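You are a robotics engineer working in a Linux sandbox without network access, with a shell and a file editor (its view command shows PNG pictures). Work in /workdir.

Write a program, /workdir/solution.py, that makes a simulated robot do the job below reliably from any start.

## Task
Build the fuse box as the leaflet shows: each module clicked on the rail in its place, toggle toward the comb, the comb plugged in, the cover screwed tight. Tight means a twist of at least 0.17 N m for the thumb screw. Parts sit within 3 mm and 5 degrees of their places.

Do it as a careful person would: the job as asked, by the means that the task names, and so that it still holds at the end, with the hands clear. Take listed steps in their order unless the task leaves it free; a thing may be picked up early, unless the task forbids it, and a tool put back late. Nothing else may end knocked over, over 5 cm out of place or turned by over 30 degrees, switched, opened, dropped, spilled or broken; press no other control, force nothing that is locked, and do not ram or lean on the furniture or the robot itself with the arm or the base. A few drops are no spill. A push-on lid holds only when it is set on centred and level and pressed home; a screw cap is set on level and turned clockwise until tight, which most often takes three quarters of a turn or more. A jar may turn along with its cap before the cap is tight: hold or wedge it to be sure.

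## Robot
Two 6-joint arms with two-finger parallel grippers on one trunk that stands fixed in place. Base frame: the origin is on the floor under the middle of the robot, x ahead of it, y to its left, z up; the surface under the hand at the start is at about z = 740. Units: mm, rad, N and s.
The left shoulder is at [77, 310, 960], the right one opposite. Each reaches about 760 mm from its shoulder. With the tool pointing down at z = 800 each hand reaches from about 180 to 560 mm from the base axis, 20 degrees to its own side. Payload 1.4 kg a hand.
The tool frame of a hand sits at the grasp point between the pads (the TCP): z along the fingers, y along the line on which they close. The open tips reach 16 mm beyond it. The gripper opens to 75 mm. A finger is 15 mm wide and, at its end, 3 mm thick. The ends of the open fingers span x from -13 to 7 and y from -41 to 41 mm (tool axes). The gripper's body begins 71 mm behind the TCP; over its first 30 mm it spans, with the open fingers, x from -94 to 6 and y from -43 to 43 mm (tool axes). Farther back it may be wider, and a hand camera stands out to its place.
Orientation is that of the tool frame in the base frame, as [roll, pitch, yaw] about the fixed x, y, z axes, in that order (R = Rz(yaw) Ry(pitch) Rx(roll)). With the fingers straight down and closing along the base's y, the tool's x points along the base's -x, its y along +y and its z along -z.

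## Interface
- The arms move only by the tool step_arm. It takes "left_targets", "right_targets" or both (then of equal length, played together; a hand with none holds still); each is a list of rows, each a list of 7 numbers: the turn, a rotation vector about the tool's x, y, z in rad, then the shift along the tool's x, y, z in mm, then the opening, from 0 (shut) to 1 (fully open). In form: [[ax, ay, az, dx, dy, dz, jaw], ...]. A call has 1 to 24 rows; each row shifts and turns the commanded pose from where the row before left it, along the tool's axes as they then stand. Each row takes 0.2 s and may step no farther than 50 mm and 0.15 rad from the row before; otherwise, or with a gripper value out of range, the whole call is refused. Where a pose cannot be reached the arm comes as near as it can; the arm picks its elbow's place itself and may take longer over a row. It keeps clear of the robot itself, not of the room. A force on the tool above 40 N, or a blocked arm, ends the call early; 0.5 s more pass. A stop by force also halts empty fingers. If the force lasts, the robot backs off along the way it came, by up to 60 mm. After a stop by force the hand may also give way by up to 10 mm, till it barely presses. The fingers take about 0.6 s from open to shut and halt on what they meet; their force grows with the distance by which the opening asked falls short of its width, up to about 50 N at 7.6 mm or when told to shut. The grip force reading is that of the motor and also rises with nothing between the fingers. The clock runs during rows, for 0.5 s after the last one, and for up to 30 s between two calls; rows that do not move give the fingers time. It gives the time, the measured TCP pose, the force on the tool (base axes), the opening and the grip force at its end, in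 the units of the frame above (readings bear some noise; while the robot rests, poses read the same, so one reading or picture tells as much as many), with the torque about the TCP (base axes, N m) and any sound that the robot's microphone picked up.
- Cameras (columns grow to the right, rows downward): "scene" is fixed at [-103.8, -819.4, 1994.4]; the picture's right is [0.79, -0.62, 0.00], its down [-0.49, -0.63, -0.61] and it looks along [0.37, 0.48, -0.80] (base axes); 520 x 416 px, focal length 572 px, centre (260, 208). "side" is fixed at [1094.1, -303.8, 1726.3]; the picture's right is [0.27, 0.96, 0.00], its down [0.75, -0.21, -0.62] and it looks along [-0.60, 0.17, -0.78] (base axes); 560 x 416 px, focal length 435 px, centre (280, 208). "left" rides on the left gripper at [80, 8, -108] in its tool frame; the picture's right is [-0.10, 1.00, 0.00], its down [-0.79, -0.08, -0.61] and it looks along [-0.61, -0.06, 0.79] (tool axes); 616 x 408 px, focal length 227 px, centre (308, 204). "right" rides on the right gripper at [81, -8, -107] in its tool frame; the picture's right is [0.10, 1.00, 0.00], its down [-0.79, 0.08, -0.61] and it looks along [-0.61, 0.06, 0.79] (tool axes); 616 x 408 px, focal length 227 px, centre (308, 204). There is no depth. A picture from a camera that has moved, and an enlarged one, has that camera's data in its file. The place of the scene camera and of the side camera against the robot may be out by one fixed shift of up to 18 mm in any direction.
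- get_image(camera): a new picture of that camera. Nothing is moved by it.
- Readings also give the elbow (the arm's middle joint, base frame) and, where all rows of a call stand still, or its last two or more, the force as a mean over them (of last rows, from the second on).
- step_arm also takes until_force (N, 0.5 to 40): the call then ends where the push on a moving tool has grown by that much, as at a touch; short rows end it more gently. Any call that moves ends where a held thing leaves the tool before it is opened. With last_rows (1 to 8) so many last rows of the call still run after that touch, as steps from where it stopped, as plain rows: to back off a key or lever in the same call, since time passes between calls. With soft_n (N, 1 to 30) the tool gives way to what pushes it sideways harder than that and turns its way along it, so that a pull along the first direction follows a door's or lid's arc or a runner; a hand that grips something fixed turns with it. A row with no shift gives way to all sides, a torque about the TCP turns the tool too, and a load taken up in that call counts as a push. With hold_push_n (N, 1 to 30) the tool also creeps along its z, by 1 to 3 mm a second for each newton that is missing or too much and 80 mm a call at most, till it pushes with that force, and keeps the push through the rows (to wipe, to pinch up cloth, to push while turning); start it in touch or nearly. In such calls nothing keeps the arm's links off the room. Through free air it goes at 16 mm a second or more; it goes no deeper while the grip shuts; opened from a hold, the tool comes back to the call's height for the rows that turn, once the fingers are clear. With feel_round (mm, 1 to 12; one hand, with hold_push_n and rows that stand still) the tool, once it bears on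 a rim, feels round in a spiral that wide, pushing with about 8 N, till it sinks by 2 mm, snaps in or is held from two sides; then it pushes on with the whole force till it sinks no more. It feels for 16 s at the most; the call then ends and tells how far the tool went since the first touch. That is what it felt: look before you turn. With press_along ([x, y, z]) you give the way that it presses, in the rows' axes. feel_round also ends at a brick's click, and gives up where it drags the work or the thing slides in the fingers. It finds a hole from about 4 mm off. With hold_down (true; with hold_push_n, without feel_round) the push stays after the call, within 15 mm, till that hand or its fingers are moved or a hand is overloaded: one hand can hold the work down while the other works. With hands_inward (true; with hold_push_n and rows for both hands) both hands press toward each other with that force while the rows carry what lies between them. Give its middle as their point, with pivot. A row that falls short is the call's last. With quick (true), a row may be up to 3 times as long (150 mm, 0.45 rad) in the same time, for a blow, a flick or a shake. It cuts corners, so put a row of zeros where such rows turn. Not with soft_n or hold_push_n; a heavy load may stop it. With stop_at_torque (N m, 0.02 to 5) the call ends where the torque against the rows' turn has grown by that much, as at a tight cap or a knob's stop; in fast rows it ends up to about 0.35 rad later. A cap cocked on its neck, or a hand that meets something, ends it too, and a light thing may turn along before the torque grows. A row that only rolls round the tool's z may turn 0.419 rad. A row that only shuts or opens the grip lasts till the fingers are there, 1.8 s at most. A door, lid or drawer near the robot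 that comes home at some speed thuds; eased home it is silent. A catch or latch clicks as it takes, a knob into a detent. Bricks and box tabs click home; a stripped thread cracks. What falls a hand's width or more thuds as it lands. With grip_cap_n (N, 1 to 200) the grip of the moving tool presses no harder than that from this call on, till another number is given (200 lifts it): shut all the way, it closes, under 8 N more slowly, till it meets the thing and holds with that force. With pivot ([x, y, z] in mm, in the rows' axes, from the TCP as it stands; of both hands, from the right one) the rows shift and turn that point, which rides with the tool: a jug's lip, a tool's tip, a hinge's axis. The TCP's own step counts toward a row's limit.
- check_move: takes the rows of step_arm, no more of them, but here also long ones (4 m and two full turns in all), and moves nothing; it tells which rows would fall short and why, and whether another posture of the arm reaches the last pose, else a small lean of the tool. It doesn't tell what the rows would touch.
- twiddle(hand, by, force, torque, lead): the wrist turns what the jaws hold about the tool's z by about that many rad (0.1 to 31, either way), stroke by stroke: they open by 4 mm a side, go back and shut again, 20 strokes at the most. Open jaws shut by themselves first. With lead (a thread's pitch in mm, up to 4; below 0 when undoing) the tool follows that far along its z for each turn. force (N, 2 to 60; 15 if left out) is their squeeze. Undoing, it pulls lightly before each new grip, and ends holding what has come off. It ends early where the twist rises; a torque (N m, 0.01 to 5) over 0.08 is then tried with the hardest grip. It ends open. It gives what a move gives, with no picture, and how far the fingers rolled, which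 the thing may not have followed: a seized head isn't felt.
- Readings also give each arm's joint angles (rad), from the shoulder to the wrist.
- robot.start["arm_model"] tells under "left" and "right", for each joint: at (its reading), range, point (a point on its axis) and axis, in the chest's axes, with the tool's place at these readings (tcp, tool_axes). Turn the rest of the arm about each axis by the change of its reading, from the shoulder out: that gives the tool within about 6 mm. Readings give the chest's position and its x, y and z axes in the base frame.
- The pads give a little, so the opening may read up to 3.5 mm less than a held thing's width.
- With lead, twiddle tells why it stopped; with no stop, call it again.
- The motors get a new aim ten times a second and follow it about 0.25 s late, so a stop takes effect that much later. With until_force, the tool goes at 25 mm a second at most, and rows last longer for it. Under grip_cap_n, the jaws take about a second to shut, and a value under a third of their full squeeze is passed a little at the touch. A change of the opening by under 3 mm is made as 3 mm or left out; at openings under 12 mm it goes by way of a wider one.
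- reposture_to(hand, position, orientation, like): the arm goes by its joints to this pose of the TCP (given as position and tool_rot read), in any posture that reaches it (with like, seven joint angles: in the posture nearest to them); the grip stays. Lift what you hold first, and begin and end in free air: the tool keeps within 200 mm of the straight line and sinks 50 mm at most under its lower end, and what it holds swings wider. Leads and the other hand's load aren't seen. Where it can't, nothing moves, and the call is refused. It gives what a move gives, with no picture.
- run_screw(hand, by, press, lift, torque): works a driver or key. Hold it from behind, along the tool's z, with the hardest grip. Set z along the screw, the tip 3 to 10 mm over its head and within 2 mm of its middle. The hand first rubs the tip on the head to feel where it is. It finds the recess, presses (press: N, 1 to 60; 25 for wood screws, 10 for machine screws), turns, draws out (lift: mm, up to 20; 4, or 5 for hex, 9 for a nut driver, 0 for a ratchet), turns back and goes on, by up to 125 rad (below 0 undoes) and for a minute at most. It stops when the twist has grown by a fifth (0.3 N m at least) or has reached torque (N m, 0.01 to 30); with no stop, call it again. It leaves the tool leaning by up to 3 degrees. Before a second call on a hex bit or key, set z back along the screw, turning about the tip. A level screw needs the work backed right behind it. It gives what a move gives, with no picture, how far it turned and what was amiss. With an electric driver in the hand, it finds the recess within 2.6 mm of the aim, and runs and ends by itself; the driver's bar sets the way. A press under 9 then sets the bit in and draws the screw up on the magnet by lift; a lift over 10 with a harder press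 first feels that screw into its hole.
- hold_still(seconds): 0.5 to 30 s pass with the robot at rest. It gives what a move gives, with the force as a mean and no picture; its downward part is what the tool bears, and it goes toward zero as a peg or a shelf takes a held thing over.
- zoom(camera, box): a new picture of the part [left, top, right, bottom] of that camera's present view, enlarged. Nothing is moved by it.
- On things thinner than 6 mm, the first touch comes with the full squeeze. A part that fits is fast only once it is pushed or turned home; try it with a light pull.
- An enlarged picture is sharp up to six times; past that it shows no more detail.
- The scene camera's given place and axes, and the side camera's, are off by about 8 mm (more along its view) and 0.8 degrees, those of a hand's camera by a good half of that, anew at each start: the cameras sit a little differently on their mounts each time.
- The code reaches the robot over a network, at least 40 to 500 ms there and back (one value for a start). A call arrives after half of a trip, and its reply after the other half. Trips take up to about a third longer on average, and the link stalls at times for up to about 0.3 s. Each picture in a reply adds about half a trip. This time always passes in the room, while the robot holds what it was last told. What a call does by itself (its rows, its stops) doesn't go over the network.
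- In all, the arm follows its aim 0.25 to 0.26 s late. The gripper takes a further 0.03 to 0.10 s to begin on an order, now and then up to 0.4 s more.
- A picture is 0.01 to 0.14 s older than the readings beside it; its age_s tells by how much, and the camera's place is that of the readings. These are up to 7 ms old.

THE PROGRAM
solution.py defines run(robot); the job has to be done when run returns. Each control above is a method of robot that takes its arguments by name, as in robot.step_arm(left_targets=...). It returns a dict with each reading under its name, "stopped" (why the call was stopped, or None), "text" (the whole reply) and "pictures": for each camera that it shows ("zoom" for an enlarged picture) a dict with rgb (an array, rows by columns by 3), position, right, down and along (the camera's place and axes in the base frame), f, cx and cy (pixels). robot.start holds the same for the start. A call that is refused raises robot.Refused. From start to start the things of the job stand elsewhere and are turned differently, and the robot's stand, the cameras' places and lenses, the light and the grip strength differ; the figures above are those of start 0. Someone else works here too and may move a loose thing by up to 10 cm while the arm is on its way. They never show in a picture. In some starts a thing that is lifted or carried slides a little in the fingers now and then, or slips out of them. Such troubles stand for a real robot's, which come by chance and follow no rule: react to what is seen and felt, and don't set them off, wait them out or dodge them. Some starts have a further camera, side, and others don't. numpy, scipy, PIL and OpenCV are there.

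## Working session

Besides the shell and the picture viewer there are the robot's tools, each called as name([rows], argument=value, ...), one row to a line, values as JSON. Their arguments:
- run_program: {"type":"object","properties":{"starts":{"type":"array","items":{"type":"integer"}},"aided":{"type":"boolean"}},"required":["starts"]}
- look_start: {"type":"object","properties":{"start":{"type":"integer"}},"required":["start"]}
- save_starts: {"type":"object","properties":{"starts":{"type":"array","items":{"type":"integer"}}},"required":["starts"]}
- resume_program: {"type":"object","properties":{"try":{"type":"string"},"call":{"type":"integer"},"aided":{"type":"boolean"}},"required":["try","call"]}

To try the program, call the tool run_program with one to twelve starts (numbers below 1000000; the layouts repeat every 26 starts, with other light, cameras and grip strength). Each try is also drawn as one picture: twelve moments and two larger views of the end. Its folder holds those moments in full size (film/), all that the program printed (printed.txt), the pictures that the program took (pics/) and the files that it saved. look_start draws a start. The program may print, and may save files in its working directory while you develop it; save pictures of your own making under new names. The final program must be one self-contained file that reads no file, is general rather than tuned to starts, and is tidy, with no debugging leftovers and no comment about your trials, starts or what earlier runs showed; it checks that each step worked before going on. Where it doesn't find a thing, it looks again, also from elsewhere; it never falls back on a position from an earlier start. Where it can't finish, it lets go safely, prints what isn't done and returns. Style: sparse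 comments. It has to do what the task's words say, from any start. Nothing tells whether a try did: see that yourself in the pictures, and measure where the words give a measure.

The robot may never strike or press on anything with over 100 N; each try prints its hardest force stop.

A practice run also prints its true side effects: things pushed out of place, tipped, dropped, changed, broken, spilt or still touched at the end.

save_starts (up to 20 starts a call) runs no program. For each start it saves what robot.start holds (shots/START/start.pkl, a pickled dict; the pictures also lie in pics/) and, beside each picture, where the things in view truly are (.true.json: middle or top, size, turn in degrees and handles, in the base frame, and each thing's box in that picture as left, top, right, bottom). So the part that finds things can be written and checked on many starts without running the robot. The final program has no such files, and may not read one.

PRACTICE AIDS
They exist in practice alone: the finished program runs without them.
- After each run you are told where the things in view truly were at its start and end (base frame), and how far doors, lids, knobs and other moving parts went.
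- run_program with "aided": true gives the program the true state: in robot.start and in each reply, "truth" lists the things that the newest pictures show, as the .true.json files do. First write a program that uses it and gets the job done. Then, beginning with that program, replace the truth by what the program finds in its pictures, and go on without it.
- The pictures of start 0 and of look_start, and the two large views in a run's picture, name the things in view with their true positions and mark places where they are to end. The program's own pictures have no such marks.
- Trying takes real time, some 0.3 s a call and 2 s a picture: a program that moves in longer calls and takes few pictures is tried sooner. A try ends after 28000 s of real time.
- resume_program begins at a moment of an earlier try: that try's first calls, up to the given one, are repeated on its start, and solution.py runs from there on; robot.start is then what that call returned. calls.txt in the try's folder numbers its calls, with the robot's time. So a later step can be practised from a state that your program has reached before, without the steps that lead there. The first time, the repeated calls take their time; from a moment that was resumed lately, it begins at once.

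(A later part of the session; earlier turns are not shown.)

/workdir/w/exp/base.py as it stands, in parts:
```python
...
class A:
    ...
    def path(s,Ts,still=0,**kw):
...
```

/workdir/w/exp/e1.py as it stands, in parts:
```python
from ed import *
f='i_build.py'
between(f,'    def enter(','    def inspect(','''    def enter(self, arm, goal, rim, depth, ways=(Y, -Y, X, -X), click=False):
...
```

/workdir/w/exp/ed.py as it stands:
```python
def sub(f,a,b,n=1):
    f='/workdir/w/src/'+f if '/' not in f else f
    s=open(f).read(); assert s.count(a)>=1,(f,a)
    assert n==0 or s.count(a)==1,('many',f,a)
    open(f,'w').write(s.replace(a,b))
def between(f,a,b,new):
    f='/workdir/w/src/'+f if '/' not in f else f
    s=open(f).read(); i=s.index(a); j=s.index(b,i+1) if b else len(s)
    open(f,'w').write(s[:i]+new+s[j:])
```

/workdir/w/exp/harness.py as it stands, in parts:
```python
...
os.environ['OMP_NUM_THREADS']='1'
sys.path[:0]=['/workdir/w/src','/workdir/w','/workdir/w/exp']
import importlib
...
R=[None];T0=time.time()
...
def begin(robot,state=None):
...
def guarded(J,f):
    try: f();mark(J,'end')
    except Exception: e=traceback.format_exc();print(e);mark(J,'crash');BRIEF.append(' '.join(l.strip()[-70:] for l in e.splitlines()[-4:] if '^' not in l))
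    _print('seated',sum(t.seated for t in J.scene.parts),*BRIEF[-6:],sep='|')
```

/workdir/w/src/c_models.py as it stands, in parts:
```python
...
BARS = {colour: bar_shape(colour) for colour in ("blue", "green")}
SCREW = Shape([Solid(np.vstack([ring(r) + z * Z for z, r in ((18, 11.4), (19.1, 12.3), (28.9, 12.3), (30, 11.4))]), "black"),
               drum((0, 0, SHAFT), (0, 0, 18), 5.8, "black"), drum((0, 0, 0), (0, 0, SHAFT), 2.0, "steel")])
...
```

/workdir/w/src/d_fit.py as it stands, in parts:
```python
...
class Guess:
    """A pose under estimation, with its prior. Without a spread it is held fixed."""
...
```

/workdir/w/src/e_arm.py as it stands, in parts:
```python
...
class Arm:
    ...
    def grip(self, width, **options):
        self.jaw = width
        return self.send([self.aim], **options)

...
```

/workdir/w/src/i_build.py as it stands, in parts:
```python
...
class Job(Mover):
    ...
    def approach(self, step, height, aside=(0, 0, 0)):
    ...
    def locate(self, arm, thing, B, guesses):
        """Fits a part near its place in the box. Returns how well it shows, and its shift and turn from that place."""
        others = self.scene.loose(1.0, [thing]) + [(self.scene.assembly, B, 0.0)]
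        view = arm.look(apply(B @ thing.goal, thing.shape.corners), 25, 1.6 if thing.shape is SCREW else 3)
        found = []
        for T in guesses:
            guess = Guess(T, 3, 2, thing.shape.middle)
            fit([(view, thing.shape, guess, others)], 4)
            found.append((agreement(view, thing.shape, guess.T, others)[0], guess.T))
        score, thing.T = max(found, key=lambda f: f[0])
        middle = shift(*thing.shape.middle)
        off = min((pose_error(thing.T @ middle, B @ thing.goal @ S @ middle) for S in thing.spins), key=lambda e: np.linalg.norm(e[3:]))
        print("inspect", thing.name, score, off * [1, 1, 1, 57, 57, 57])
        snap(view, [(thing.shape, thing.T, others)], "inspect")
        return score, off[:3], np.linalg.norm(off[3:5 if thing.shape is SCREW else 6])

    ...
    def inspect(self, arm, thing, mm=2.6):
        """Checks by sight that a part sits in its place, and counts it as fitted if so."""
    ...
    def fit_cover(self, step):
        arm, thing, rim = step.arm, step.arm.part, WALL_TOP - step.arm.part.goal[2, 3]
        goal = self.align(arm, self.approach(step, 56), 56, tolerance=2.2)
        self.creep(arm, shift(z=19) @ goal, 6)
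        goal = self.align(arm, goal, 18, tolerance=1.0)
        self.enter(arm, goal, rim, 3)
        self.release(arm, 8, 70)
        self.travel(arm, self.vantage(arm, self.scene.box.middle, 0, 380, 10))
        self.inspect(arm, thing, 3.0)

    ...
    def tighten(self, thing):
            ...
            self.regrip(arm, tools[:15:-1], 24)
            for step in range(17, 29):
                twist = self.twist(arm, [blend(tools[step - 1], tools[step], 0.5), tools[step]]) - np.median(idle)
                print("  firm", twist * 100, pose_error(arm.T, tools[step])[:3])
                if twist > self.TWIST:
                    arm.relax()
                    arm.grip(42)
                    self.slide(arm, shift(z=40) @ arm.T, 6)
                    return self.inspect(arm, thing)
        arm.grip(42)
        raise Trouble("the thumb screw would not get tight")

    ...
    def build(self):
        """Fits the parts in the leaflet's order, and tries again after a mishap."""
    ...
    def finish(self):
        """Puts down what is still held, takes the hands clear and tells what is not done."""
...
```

```bash
cd /workdir; cat w/src/e_arm.py
```

```text
from d_fit import *
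from c_models import *

# ---------------------------------------------------------------- arms

def pose_error(goal, T):
    return np.concatenate([goal[:3, 3] - T[:3, 3], rotvec(goal[:3, :3] @ T[:3, :3].T)])


class Trouble(Exception):
    """A step did not work."""


class Arm:
    """One arm. Its joints are soft and stick, so motor aims lead the wanted angles by the learnt friction."""

    SLACK = np.array([4.0, 1.6, 0.3, 0.6, 2.1, 1.2]) / 1000
    SCATTER = np.array([1.0, 2.5, 6.0, 3.0, 2.0, 2.0]) / 1000
    LEAD = np.array([[-6, -31, -20, -18, -14, -14], [6, 26, 17, 16, 15, 14]]) / 1000
    STIFFNESS = np.array([80.0, 80.0, 80.0, 40.0, 10.0, 10.0])
    CHOICES = [np.flatnonzero(c) for c in itertools.product((0, 1), repeat=6)][1:]

    def __init__(self, robot, name):
        self.robot, self.name, self.sign = robot, name, 1 if name == "left" else -1
        start = robot.start
        self.kin = Kinematics(start["arm_model"][name], np.array(start["chest position"]))
        self.offset, self.slack = np.zeros(6), np.zeros(6)
        self.lead = self.LEAD.copy()
        self.part = self.grasp = self.pinch = self.motors = None
        self.held_width, self.heard = 0.0, ""
        self.read(start)
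        self.aim, self.jaw = self.motors.copy(), self.width
        picture = start["pictures"][name]
        self.lens, self.frame = picture["f"], np.array(np.shape(picture["rgb"])[1::-1], float)
        self.mount = self.told_mount = inv(self.kin.forward(self.motors)) @ camera_pose(picture)
        self.gains = np.ones(3)

    def read(self, reply):
        n = self.name
        told = pose(reply[n + "_position"], Rotation.from_euler("xyz", reply[n + "_tool_rot"]).as_matrix())
        self.update(told, self.kin.angles(reply[n + "_joint angles"]))
        self.reply, self.width = reply, float(reply[n + "_grip_width"])
        self.heard += "".join(line for line in reply.get("text", "").splitlines() if line.startswith("heard"))
        self.force = np.array(reply.get(n + "_mean force") or reply[n + "_ft_force"], float)

    def update(self, told, q):
        w = np.repeat([1 / 0.2, 1000], 3)
        J = self.kin.jacobian(q) * w[:, None]
        q = q + np.linalg.solve(J.T @ J + 1e6 * np.eye(6), J.T @ (w * pose_error(told, self.kin.forward(q))))
        if self.motors is not None:
            self.slack = np.clip(self.slack - (q - self.motors), -self.SLACK, self.SLACK)
        self.motors = q

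    def resync(self, aim):
        """Gives the motors a known aim, since the sum of many rows drifts and a stop changes it."""
        T = self.kin.forward(aim)
        try:
            self.read(self.robot.reposture_to(hand=self.name, position=T[:3, 3].tolist(), like=self.kin.readings(aim),
                                              orientation=Rotation.from_matrix(T[:3, :3]).as_euler("xyz").tolist()))
        except self.robot.Refused as why:
            print("resync refused", why)
        self.aim = aim

    def look(self, points=None, border=12.0, most=4.0):
        """A picture from the hand camera, enlarged to just hold the given points."""
        box = None
        if points is not None:
            local = apply(inv(self.T @ self.mount), points)
            local[:, 2] = np.maximum(local[:, 2], 40)
            uv, pad = local[:, :2] / local[:, 2:] * self.lens + self.frame / 2, border * self.lens / local[:, 2:]
            low, high = np.maximum((uv - pad).min(axis=0), 0), np.minimum((uv + pad).max(axis=0), self.frame)
            share = max(((high - low) / self.frame).max(), 1 / most)
            if share < 0.9:
                corner = np.clip((low + high - share * self.frame) / 2, 0, (1 - share) * self.frame)
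                box = [*corner, *(corner + share * self.frame)]
        return self.view(self.picture(box))

    def scan(self):
        """The upper two thirds of the hand camera's view, pieced together from enlarged pictures."""
        w, h = self.frame / 3
        tiles = [[self.picture([x * w, y * h, (x + 1) * w, (y + 1) * h]) for x in range(3)] for y in range(2)]
        return self.view(dict(tiles[0][0], rgb=np.vstack([np.hstack([tile["rgb"] for tile in row]) for row in tiles])))

    def picture(self, box=None):
        if box is None:
            picture = self.robot.get_image(camera=self.name)["pictures"][self.name]
        else:
            picture = self.robot.zoom(camera=self.name, box=[float(v) for v in box])["pictures"]["zoom"]
        told = camera_pose(picture)
        self.told_mount = blend(self.told_mount, inv(self.kin.forward(self.motors)) @ told, 0.3)
        self.update(told @ inv(self.told_mount), self.motors)
        return picture

    def view(self, picture):
        view = View(picture, Guess(self.T @ self.mount), self.gains)
        view.arm, view.joints = self, self.motors + self.slack
        view.riders = [(shape, inv(self.mount), 1.2) for shape in (fingers(self.width), PALM)]
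        return view

    def aim_view(self, view):
        """Brings an earlier view up to the present calibration."""
        view.eye.T = self.kin.forward(view.joints + self.offset) @ self.mount

    @property
    def q(self):
        return self.motors + self.offset + self.slack

    @property
    def T(self):
        return self.kin.forward(self.q)

    def send(self, aims, still=0, **options):
        """Plays motor aims, one row or more for each. Returns why the robot stopped them, if it did."""
        rows, ends, at = [], [], self.aim
        before = self.kin.forward(at)
        for aim in list(aims) + [aims[-1] if len(aims) else at] * still:
            aim = self.kin.clamp(aim)
            mm, rad = gap(before, self.kin.forward(aim))
            parts = max(1, math.ceil(max(mm / 45, rad / 0.135)))
            for k in range(1, parts + 1):
                ends.append(at + (aim - at) * k / parts)
                T = self.kin.forward(ends[-1])
                step = inv(before) @ T
                rows.append([float(v) for v in (*rotvec(step), *step[:3, 3], min(1.0, max(0.0, self.jaw / 75)))])
                before = T
            at = aim
        for k in range(0, len(rows), 24):
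            reply = self.robot.step_arm(**{self.name + "_targets": rows[k:k + 24]}, **options)
            self.aim = ends[min(k + 24, len(rows)) - 1]
            self.read(reply)
            if reply["stopped"]:
                print("STOP", self.name, reply["stopped"])
                self.resync(self.motors)
                return reply["stopped"]
        return None

    def aim_for(self, q, way):
        """Motor aims that bring the joints to q, coming the given ways; a joint with no way rests."""
        lead = np.where(way > 0, self.lead[1], np.where(way < 0, self.lead[0], self.lead.mean(axis=0)))
        return q - self.offset + np.where(way == 0, -self.slack, way * self.SLACK) + lead + self.bearing(q)

    def strain(self, q, force):
        """How far the motor aims must lead for the tool to give a force."""
        return self.kin.jacobian(q)[:3].T @ force / self.STIFFNESS / 800

    def bearing(self, q):
        return self.strain(q, self.part.weight * Z) if self.part else 0.0

    def learn(self, way, before, rate):
        lag, moved = self.aim - self.motors - self.bearing(self.q), (self.motors - before) * way > 0.0015
        for j in np.flatnonzero(way):
            k = int(way[j] > 0)
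            change = lag[j] - self.lead[k, j]
            if moved[j] or change * way[j] > 0:
                change = rate * np.clip(change, -0.015, 0.015) if moved[j] else np.clip(change, -0.005, 0.005)
                self.lead[:, j] += change * np.where(np.arange(2) == k, 1.0, 0.3)
        self.lead = np.clip(self.lead, self.LEAD - 0.014, self.LEAD + 0.014)

    def follow(self, path, free=True, **options):
        """Runs through joint angles, one row each."""
        here, way, aims, before = self.q, np.zeros(6), [], self.motors
        for k, q in enumerate(path):
            ahead = path[min(k + 2, len(path) - 1)] - here
            turned = np.where(np.abs(ahead) > 0.002, np.sign(ahead), way)
            if not aims:
                aims.append(self.aim_for(here, turned))
            way, here = turned, q
            aims.append(self.aim_for(q, way))
        stop = self.send(aims, still=1, **options)
        if free and not stop:
            self.learn(way, before, 0.4)
        return stop

    def trim(self, goal, weights, point):
        """One small step toward a pose, by the joints that do it most surely."""
        T = self.T
        error = pose_error(goal @ shift(*point), T @ shift(*point)) * weights
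        J = self.kin.jacobian(self.q)
        J[:3] += np.cross(J[3:].T, T[:3, :3] @ point).T
        J *= weights[:, None]
        doubt = np.sum(J * J, axis=0) * self.SCATTER ** 2
        best, step = error @ error, np.zeros(6)
        for joints in self.CHOICES:
            A = J[:, joints]
            d = np.linalg.solve(A.T @ A + 400 * np.eye(len(joints)), A.T @ error)
            cost = np.sum((error - A @ d) ** 2) + doubt[joints].sum()
            if cost < best:
                best, step = cost, np.zeros(6)
                step[joints] = d
        if not step.any():
            return False
        way, before = np.sign(step), self.motors
        self.send([self.aim_for(self.q, way), self.aim_for(self.q + step, way)], still=1)
        self.learn(way, before, 0.7)
        return True

    def nearest(self, T, point=(0, 0, 0)):
        return self.kin.forward(self.kin.reach(T, self.offset, point))

    def settle(self, goal, across=0.7, height=1.2, deg=0.8, point=(0, 0, 0), tries=5):
        """Trims the pose until a point on the tool is within the tolerances."""
        weights, point = 1 / np.array([across, across, height] + [deg * DEG] * 3), np.array(point, float)
        goal = self.nearest(goal, point)
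        for _ in range(tries):
            if np.abs(pose_error(goal @ shift(*point), self.T @ shift(*point)) * weights).max() < 1:
                return True
            if gap(goal, self.T)[0] > 16 or not self.trim(goal, weights, point):
                break
        return False

    def arc(self, mm):
        """The motion that raises the tool by the shoulder alone."""
        points, axes, _ = self.kin.chain(self.q)
        return turn(axes[1] * mm / self.kin.jacobian(self.q)[2, 1], points[1])

    def dip(self, mm):
        """Lowers the tool on that arc, which the friction of the other joints cannot spoil."""
        step = -mm / self.kin.jacobian(self.q)[2, 1] * np.eye(6)[1]
        return self.send([self.aim_for(self.q + share * step, np.sign(step)) for share in (0, 0.5, 1)], still=1)

    def line(self, goal, mm=25.0, start=None):
        start = self.T if start is None else start
        far, angle = gap(start, goal)
        n = max(1, math.ceil(max(far / mm, angle / (mm * 0.004))))
        return [self.kin.reach(blend(start, goal, k / n), self.offset) for k in range(1, n + 1)]

    def slide(self, goal, mm=25.0, **options):
        return self.follow(self.line(goal, mm), **options)

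    def push(self, force, base):
        """Leans on something with a force (base axes), on top of the given motor aims."""
        return self.send([base + self.strain(self.q, force)], still=2)

    def relax(self):
        self.send([self.aim_for(self.q, np.zeros(6))], still=1)

    def grip(self, width, **options):
        self.jaw = width
        return self.send([self.aim], **options)

    def find_mount(self):
        """Finds where the camera sits from the outline of the fingers at two openings."""
        mount = self.mount
        hand, shots = Guess(np.eye(4), 5, 0.45, mount[:3, 3]), []
        for width in (75, 25):
            self.grip(width)
            view = View(self.picture(np.array([1, 1, 2, 2]) / 3 * np.tile(self.frame, 2)), Guess(mount))
            shots.append((view, fingers(self.width), hand, [(PALM, shift(3, 0, 16), 0)]))
        fit(shots, 14)
        fit(shots, 3)
        self.mount = inv(hand.T) @ mount
```

```bash
cd /workdir; python3 - <<'E'
import sys;sys.path[:0]=['/workdir/w/exp']
from ed import *
sub('c_models.py',"((18, 11.4), (19.1, 12.3), (28.9, 12.3), (30, 11.4))","((18, 11.9), (19.1, 12.8), (28.9, 12.8), (30, 11.9))")
sub('i_build.py',"guess = Guess(T, 3, 2, thing.shape.middle)","guess = Guess(T, (0.8, 0.8, 3) if thing.shape is SCREW else 3, 2, thing.shape.middle)")
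sub('i_build.py',"""                    return self.inspect(arm, thing)
        arm.grip(42)""","""                    return self.inspect(arm, thing, 4.0)
        arm.grip(42)""")
sub('i_build.py',"self.approach(step, 56), 56, tolerance=2.2)","self.approach(step, 56), 56, tolerance=2.6)")
E
cat > solution.py <<'E'
import sys;sys.path[:0]=['/workdir/w/exp']
from harness import *
def run(robot):
    begin(robot);J=Job(R[0])
    guarded(J,lambda:(J.build(),J.finish()))
E
cat w/src/g_plan.py
```

```text
from f_scene import *

# ---------------------------------------------------------------- grasps

class Grasps:
    """The ways to pinch a shape, as tool poses in its frame.

    A pinch is a point, the closing axis, the width, the depths of the fingertips beyond the point,
    a cost, and whether the part can be fitted in that grip."""

    def __init__(self, shape, pinches, side=1.5):
        rows, part = [], [(shape, np.eye(4))]
        for point, axis, width, depths, cost, fitting in pinches:
            axis = unit(axis)
            first = unit(np.cross(axis, np.cross(-Z, axis))) if abs(axis[2]) < 0.9 else Y
            for k, flip, (rank, depth) in itertools.product(range(24), (1, -1), enumerate(depths)):
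                G = tool_pose(point, rot(axis * k * 15 * DEG) @ first, flip * axis) @ shift(-side, 0, depth - 16)
                if (clearance([(fingers(width + 1.5), G)], part, 2) > -0.3 and clearance([(HAND, G)], part, 6) > 5
                        and clearance([(fingers(min(75, width + 8)), G)], part, 2) > 0.5):
                    rows.append((G, point, width, cost + 0.7 * rank, fitting))
        self.G, self.point, self.width, self.cost, self.fitting = (np.array(column) for column in zip(*rows))
        self._crowded = {}

    def crowded(self, taker):
        """A quick test of which grasps are in the way of a second hand."""
        if taker not in self._crowded:
            M = inv(self.G[taker]) @ self.G
            out = M[:, 2, 2] > 0.6
            for k in np.flatnonzero(~out):
                tips, body = apply(M[k], fingers(self.width[k], self.width[k] + 8).skin), apply(M[k], HAND.skin[::2])
                out[k] = (fingers(self.width[taker], self.width[taker] + 12).distance(tips, 4).min() < 3
                          or HAND.distance(np.vstack([tips, body]), 25).min() < 24.9)
            self._crowded[taker] = out
        return self._crowded[taker]


def module_pinches(width):
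    high = (-11, 11) if width > 30 else ()
    return ([((0, 0, 63), Y, 44.8, (8,), 0, True), ((0, 0, 38), X, width, (10,), 0.5, False), ((0, 0, 58), X, width, (10,), 1, False)]
            + [((x, 0, z), Y, 44.8, (5,), 1.5, False) for x in high for z in (62, 68)]
            + [((x, y, 25), Z, SHOULDER, (5,), 2, False) for x in high or (0,) for y in (-32, 32, -37, 37)])


PINCHES = {
    MODULE: module_pinches(35.4),
    COMB: [((0, -10.9, 18), Y, 6.6, (4.5, 2), 0, True), ((0, -10.9, 20), Y, 6.6, (1.5,), 2.5, False), ((0, -4.5, 13.5), (0, 0.65, -0.76), 29, (7,), 4, False)]
    + [((x, -10.9, 18), Y, 6.6, (4.5, 2), 2, False) for x in (-25, 25, -48, 48)]
    + [((x, 0, 6.1), Z, 11.8, (6, 4), 1 + abs(x) / 36, False) for x in PITCH * np.arange(-3, 4)],
    COVER: [((x, y, 63.5), Y, 6.2, (6, 4), abs(y) / 20 + abs(x) / 8, True) for x in (0, -25, 25) for y in RIBS_Y],
    SCREW: [(p, rot(Z * deg * DEG) @ Y, width, depths, cost, cost == 0) for deg in range(0, 180, 30)
            for p, width, depths, cost in (((0, 0, 24), 24.4, (4,), 0), ((0, 0, 7), 4.4, (6,), 3))],
    **{shape: module_pinches(17.5) for shape in BREAKERS.values()},
    **{shape: [((x, 0, 21), Y, 11.9, (8, 4), abs(x) / 20, x == 0) for x in (0, -24, 24)]
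       + [((x, 0, 14), Z, 28, (2.5,), 1 + abs(x) / 20, False) for x in (0, -24, 24)]
       + [((0, 0, 7), Y, 11.9, (7,), 2, False), ((0, 0, 21), X, 70, (7,), 9, False), ((0, 0, 14), X, 70, (3,), 9, False)] for shape in BARS.values()},
}


Step = collections.namedtuple("Step", "arm pinch tool end kind")


def tilt_of(tools):
    return np.degrees(np.arccos(np.clip(-tools[..., 2, 2], -1, 1)))


# ---------------------------------------------------------------- planning

class Planner:
    """Plans the arms' ways, and the chain of grasps that takes a part to its place."""

    REGRASP, HANDOVER, BACK = 8.0, 14.0, 45.0
    SITES = list(itertools.product(range(270, 560, 30), range(-480, 481, 30)))
    AIR = [tool_pose((350, 0, 990), d, rot(unit(d) * deg * DEG) @ unit(np.cross(d, (0.3, 0.5, 0.8))))
           for d in np.array(list(itertools.product((-1, 0, 1), repeat=3)), float) if d.any() for deg in range(0, 360, 30)]

    def __init__(self, scene):
        self.scene, self.arms, self.tables = scene, scene.arms, {}
        self.random = np.random.default_rng(1)

    def grasps(self, thing):
        shape = BREAKERS["red"] if thing in self.scene.breakers else BARS["blue"] if thing in self.scene.bars else thing.shape
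        if shape not in self.tables:
            self.tables[shape] = Grasps(shape, PINCHES[shape], 0 if shape is SCREW else 1.5)
        return self.tables[shape]

    @staticmethod
    def limbs(arm, q):
        points, axes, T = arm.kin.chain(q)
        down = rot(axes[1] * q[1:4].sum()) @ -Z
        return [(HAND, T), (FOREARM, tool_pose(points[2], points[3] - points[2], axes[1])), (WRIST, tool_pose(points[3], down, axes[1]))]

    def obstacles(self, arm, without=(), alone=False):
        other = self.arms[arm is self.arms[0]]
        fixed = self.scene.solids([*without, arm.part]) + [(BACKDROP, np.eye(4))]
        return fixed if alone else fixed + self.limbs(other, other.q) + [(fingers(other.width), other.T)]

    @staticmethod
    def above(bodies):
        return min(apply(T, shape.corners)[:, 2].min() for shape, T in bodies) - TABLE

    def fits(self, arm, T, width, obstacles, wider=16, own=None, tight=1.2):
        """The cost of the tightness of a grasp, on its way in and with the fingers open or shut."""
        least, jaw = 6.0, self.opening(T, width, wider, own)
        for back in (0, 18, self.BACK) if jaw else ():
            limbs = self.limbs(arm, arm.kin.reach(T @ shift(z=-back), arm.offset))
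            tips = [(fingers(jaw if back else width, jaw), limbs[0][1])]
            least = min(least, clearance(limbs, obstacles, 12) - 5, clearance(tips, obstacles, 6))
            if least < tight:
                break
        return 0.5 * (6 - least) if jaw and least >= tight else np.inf

    @staticmethod
    def opening(T, width, wider=16, own=None):
        """How far the fingers open to pass over a part, or None if they cannot."""
        for jaw in np.minimum(75, width + wider + np.array([0, 8, 18])):
            if own is None or all(clearance([(fingers(jaw), T @ shift(z=-d))], [own], 3) > min(2, (75 - width) / 3) for d in (0, 10)):
                return float(jaw)
        return None

    def strain(self, arm, tools, level=None):
        """The cost of tool poses by reach, and by the room that they leave above the ground."""
        inside = arm.kin.inverse(tools, arm.offset)[1]
        cost = np.where(inside > 0.035, 4 * np.maximum(0, 1 - inside / 0.25) ** 2, np.inf)
        if level is not None:
            tips, body = (np.min(tools[..., 2, :3] @ s.corners.T, axis=-1) + tools[..., 2, 3] - level for s in (fingers(30), HAND))
            cost = np.where((tips > 1.2) & (body > 5), cost + np.maximum(0, 25 - body) / 8 + np.maximum(0, 4 - tips) / 2, np.inf)
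        return cost

    def crowd(self, thing, keep_clear):
        """What a part must not be set down on or near. The cover may rest on a board."""
        return self.scene.solids([thing] + self.scene.boards * (thing is self.scene.cover)) + list(keep_clear or ())

    def sites(self, thing, keep_clear=None):
        """The roomiest places for a part on either side of the table."""
        shape, others, sites = thing.shape, self.crowd(thing, keep_clear), []
        radius = np.sort(shape.high - shape.low)[1:].mean() / 2
        points = np.array([(x, y, z) for x, y in self.SITES for z in (TABLE + 6, TABLE + 42)])
        room = np.min([s.distance(apply(inv(T), points), radius + 90) for s, T, _ in others], axis=0).reshape(-1, 2).min(axis=1)
        merit = np.where(room > radius + 14, room - 0.25 * np.abs(points[::2, 0] - 340) - 0.05 * np.abs(points[::2, 1]), -np.inf)
        for k in np.argsort(-merit)[:np.isfinite(merit).sum()]:
            near = [q for q in sites if (q[1] > 0) == (points[2 * k, 1] > 0)]
            if len(near) < 2 + 2 * (shape is COVER) and all(np.linalg.norm(points[2 * k] - q) > 70 for q in near):
                sites.append(points[2 * k])
        return sites

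    def landing(self, arm):
        """A tool pose that puts the held part down as near and as flat as the hand allows, or None."""
        thing, T, options = arm.part, arm.T @ arm.grasp, []
        upright, places = pose(R=swing(arm.T[:3, 2], -Z) @ T[:3, :3]), [apply(T, thing.shape.middle)] + self.sites(thing)
        flats = [pose(R=swing(T[:3, :3] @ rest[2], Z) @ T[:3, :3]) for rest in thing.rests]
        for p, flat, share, deg in itertools.product(places, flats, (0, 0.3, 0.6, 1), range(0, 360, 30)):
            end = thing.resting(rot(Z * deg * DEG) @ blend(flat, upright, share)[:3, :3], p)
            level = self.scene.ground(apply(end, thing.shape.corners)).max()
            tool = shift(z=level - TABLE) @ end @ inv(arm.grasp)
            fall = max(0.0, level + 3 - apply(tool, fingers(arm.width + 14).corners)[:, 2].min())
            tool, (far, angle) = shift(z=fall) @ tool, gap(tool, arm.T)
            cost = self.strain(arm, tool, level) + far / 40 + 2 * angle + fall / 2 + 20 * share * gap(flat, upright)[1]
            options.append((float(cost) + 100 * (level > TABLE + BOARD), tool))
        obstacles = self.obstacles(arm, alone=True)
        for cost, tool in sorted(options, key=lambda o: o[0]):
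            if cost < 100 and clearance([(thing.shape, shift(z=4) @ tool @ arm.grasp)], obstacles, 3) > 2:
                if self.fits(arm, tool, arm.width, obstacles, 12) < np.inf:
                    return tool
        return None

    def stands(self, thing, keep_clear):
        """Poses in which a part may be set down, in all turns."""
        scene, shape, others, out = self.scene, thing.shape, self.crowd(thing, keep_clear), []
        rests = [R for R in thing.rests[:1 if shape is COMB else 3] if abs(R[2]).max() > 0.99 and (R[2, 2] > -0.5 or shape is SCREW)]
        for p, R, deg in itertools.product(self.sites(thing, keep_clear), rests, range(0, 20 if shape is SCREW else 360, 20)):
            T = thing.resting(rot(Z * deg * DEG) @ R, p)
            T[2, 3] += scene.ground(apply(T, shape.skin)).max() - TABLE
            if clearance([(shape, T)], others, 15) > 14 and clearance([(shape, shift(z=2) @ T)], scene.solids(scene.parts), 2) > 0:
                out.append(T)
        return out

    def approaches(self, arm, thing, table):
        """Tool poses for each grasp of a resting part, square to it or askew, with their costs."""
        out = unit((thing.middle - arm.kin.points[0]) * [1, 1, 0])
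        skews = np.array([pose(R=rot(np.cross(out, Z) * lean * DEG) @ rot(Z * yaw * DEG))
                          for lean in (0, 6, 12, 19, 26, 34) for yaw in (0, -12, 12, -25, 25)])
        square, points = thing.T @ table.G, apply(thing.T, table.point)
        tools = skews @ square[:, None]
        tools[..., :3, 3] += points[:, None] - np.einsum("vij,gj->gvi", skews[:, :3, :3], points)
        askew = np.degrees(np.arccos(np.clip(np.sum(tools[..., :3, 1] * square[:, None, :3, 1], axis=-1), -1, 1)))
        turned = np.degrees(np.arccos(np.clip((np.trace(skews, axis1=1, axis2=2) - 2) / 2, -1, 1)))
        cost = askew * (0.35 + table.width[:, None] / 30 + (thing.shape is SCREW)) + 0.15 * turned + (tilt_of(tools) / 35) ** 2
        return tools, cost + self.strain(arm, tools, self.scene.ground(thing.middle[None])[0] - 0.5)

    def chain(self, thing, keep_clear=None, shunned=(), without=()):
        """The cheapest series of Steps that takes a part to its place in the box, or with keep_clear
        to anywhere on the table away from those shapes. None if there is none."""
        table, anywhere = self.grasps(thing), keep_clear is not None
        holder = next((arm for arm in self.arms if arm.part is thing), None)
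        G = table.G.copy()
        if holder:
            G[holder.pinch] = inv(holder.grasp)
        else:
            self.scene.put_on_ground(thing)
        goals = [] if anywhere else [self.scene.box.T @ thing.goal @ S for S in thing.spins]
        stands = self.stands(thing, keep_clear)
        air = [T @ shift(*-thing.shape.middle) for T in self.AIR[::12 if thing.shape is SCREW else 1]]
        poses, kind = np.array(goals + stands + air), np.repeat(["fit", "stand", "air"], [len(goals), len(stands), len(air)])
        obstacles = self.obstacles(self.arms[0], [thing, *without], alone=True)
        cost = np.empty((2, len(G), len(poses)), np.float32)
        for (a, arm), (p, T) in itertools.product(enumerate(self.arms), enumerate(poses)):
            tools = T @ G
            if kind[p] == "air":
                cost[a, :, p] = np.where(tools[:, 1, 2] * arm.sign < 0.05, self.strain(arm, tools, TRUNK.solids[0].corners[:, 2].max()), np.inf)
            elif kind[p] == "stand":
                cost[a, :, p] = (tilt_of(tools) / 35) ** 2 + self.strain(arm, tools, TABLE)
            else:
                upright = table.fitting & (tilt_of(tools) < 50)
                strain = 2 * self.strain(arm, tools) + self.strain(arm, shift(z=22) @ tools)
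                cost[a, :, p] = np.where(upright, (tilt_of(tools) / 12) ** 2 + strain, np.inf)
                for g in np.flatnonzero(np.isfinite(cost[a, :, p])):
                    cost[a, g, p] += self.fits(arm, tools[g], table.width[g], obstacles, 9)
        if holder:
            picks, entry = None, np.full((2, len(G), 1), np.inf)
            entry[self.arms.index(holder), holder.pinch] = 0
        else:
            picks, entry = map(np.array, zip(*(self.approaches(arm, thing, table) for arm in self.arms)))
            for arm, g in shunned:
                entry[self.arms.index(arm), g] += 12
        checked, banned = set(), np.zeros((len(G), len(G)), bool)
        for _ in range(120):
            value, choices = self.values(table, cost, kind, banned, anywhere)
            for _ in range(600):
                total = entry + (value + table.cost)[..., None]
                a, g, v = np.unravel_index(total.argmin(), total.shape)
                if not np.isfinite(total[a, g, v]):
                    return None
                if holder or (a, g, -1 - v) in checked:
                    break
                checked.add((a, g, -1 - v))
                entry[a, g, v] += self.fits(self.arms[a], picks[a, g, v], table.width[g], obstacles, own=(thing.shape, thing.T))
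            else:
                return None
            steps, sound, pick = [], True, None if holder else picks[a, g, v]
            for p, b, h in choices(a, g):
                arm, T = self.arms[a], poses[p]
                steps.append(Step(arm, g, pick, T, kind[p]))
                for c, k in [(a, g), (b, h)][:1 + (h >= 0)] if kind[p] == "stand" else []:
                    if (c, k, p) not in checked:
                        checked.add((c, k, p))
                        extra = self.fits(self.arms[c], T @ G[k], table.width[k], obstacles)
                        cost[c, k, p] += extra
                        if extra > 1.5:
                            cost[c][:, np.linalg.norm(poses[:, :2, 3] - T[:2, 3], axis=1) < 60] += 0.15
                            sound = False
                if kind[p] == "air" and self.clash(G[g], table.width[g], G[h], table.width[h]):
                    banned[g, h], sound = True, False
                elif kind[p] == "air" and not self.can_meet(arm, T @ G[g], T @ G[h], obstacles):
                    cost[a, g, p], sound = np.inf, False
                a, g, pick = b, h, T @ G[h]
            if sound:
                return steps
        return None

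    @staticmethod
    def clash(A, width, B, second_width):
        """Whether a second hand cannot come to a part beside the first."""
        first = [(fingers(width, width + 8), A)]
        second = [(fingers(second_width, second_width + 12), B @ shift(z=-d)) for d in (0, 20)]
        return (clearance([(HAND, A)], second + [(HAND, B)]) < 24.9 or clearance(first, [(HAND, B)]) < 24.9
                or clearance(first, second, 4) < 3)

    def can_meet(self, giver, A, B, obstacles):
        taker, first = self.arms[giver is self.arms[0]], self.limbs(giver, giver.kin.inverse(A)[0])
        for back in (0, 60):
            q, inside = taker.kin.inverse(B @ shift(z=-back), taker.offset)
            second = self.limbs(taker, q)
            if inside < 0.02 or clearance(first, second) < 22 or clearance(first + second, obstacles) < 20:
                return False
        return giver.kin.inverse(A @ shift(z=-45), giver.offset)[1] > 0.02

    def values(self, table, cost, kind, banned, anywhere):
        """Works back from the goal: what it costs to go on from each grasp of each arm, and the choices on the way."""
        stand, air = np.flatnonzero(kind == "stand"), np.flatnonzero(kind == "air")
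        ends, count = stand if anywhere else np.flatnonzero(kind == "fit"), len(table.G)
        value, choice = np.full((2, count), np.inf), np.full((2, count, 3), -1)
        levels, on_table = [], cost[:, :, stand]

        def offer(a, total, poses, arms, grasps):
            if len(poses):
                best = total.argmin(axis=1)
                better = total[np.arange(count), best] < value[a] - 1e-3
                value[a, better] = total[better, best[better]]
                choice[a, better] = np.column_stack(np.broadcast_arrays(poses, arms, grasps))[best[better]]

        for a in (0, 1):
            offer(a, cost[a][:, ends], ends, -1, -1)
        for _ in range(3):
            levels.append(choice.copy())
            fresh = (value + table.cost).astype(np.float32)
            onward = (on_table + fresh[..., None]).reshape(2 * count, len(stand))
            for a in (0, 1):
                offer(a, on_table[a] + onward.min(axis=0) + self.REGRASP, stand, *np.divmod(onward.argmin(axis=0), count))
                for h in np.argsort(fresh[1 - a])[:min(10, np.isfinite(fresh[1 - a]).sum())]:
                    usable = air[np.isfinite(cost[1 - a, h, air])]
                    total = cost[a][:, usable] + (cost[1 - a, h, usable] + fresh[1 - a, h] + self.HANDOVER)
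                    total[table.crowded(h) | banned[:, h]] = np.inf
                    offer(a, total, usable, 1 - a, h)

        def choices(a, g):
            for level in [choice] + levels[::-1]:
                if g >= 0:
                    p, a, g = level[a, g]
                    yield p, a, g
        return value, choices

    def room(self, arm, q, obstacles):
        bodies = self.limbs(arm, q)
        T = bodies[0][1]
        bodies += [(fingers(max(arm.width, arm.jaw)), T)] + ([(arm.part.shape, T @ arm.grasp)] if arm.part else [])
        return min(self.above(bodies), clearance(bodies, obstacles, 60))

    def route(self, arm, goal):
        """Joint angles, row by row, of a free way to the given ones."""
        start, obstacles = arm.q, self.obstacles(arm)
        ends = [(q, min(self.room(arm, q, obstacles), 18) - 2.5) for q in (start, goal)]
        levers = np.array([700, 700, 480, 300, 250, 150]) + (140 if arm.part is self.scene.cover else 0)

        def advance(a, b):
            """How far the straight way from a to b is free, as a share of it."""
            t, done, length = 0.0, 0.0, np.linalg.norm((b - a) * levers) + 1e-6
            while done < 1:
                q = a + t * (b - a)
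                spare = self.room(arm, q, obstacles) - min([18] + [least + 0.08 * np.linalg.norm((q - e) * levers) for e, least in ends])
                if spare < 0:
                    break
                done, t = t, min(1.0, t + (spare + 8) / length)
            return done

        def moved(q, up, back=0.0):
            return arm.kin.reach(shift(z=up) @ arm.kin.forward(q) @ shift(z=-back), arm.offset)

        def rows(corners):
            return [q for a, b in zip(corners, corners[1:]) for q in eased(a, b, levers)]

        for lifts in ((0, 0), (0, 60), (60, 0), (60, 60), (0, 130), (130, 60), (60, 130), (130, 130)):
            corners = [start] + [moved(q, mm) for q, mm in zip((start, goal), lifts) if mm] + [goal]
            if all(advance(a, b) == 1 for a, b in zip(corners, corners[1:])):
                return rows(corners)
        trees = [[start]], [[goal]]
        for k in range(240):
            own, other = trees[k % 2], trees[1 - k % 2]
            target = moved(own[self.random.integers(len(own))][-1], self.random.uniform(0, 120), self.random.uniform(0, 90))
            target = arm.kin.clamp(target + self.random.normal(0, 0.35 * self.random.random(), 6) - arm.offset) + arm.offset
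            for tree in (own, other):
                branch = min(tree, key=lambda b: np.linalg.norm((b[-1] - target) * levers))
                share = advance(branch[-1], target)
                target = branch[-1] + (share if share == 1 else 0.8 * share) * (target - branch[-1])
                if share < 0.1:
                    break
                tree.append(branch + [target])
            else:
                if share == 1:
                    rest, corners = trees[0][-1][1:] + trees[1][-1][-2::-1], [start]
                    while rest:
                        far = next(i for i in range(len(rest) - 1, -1, -1) if i == 0 or advance(corners[-1], rest[i]) == 1)
                        corners, rest = corners + [rest[far]], rest[far + 1:]
                    return rows(corners)
        return None


def eased(a, b, levers):
    steps = int(max(np.linalg.norm((b - a) * levers) / 40, np.abs(b - a).max() / 0.085)) + 2
    return [a + (b - a) * (0.5 * t + 0.25 - 0.25 * math.cos(math.pi * t)) for t in np.arange(1, steps + 1) / steps]
```

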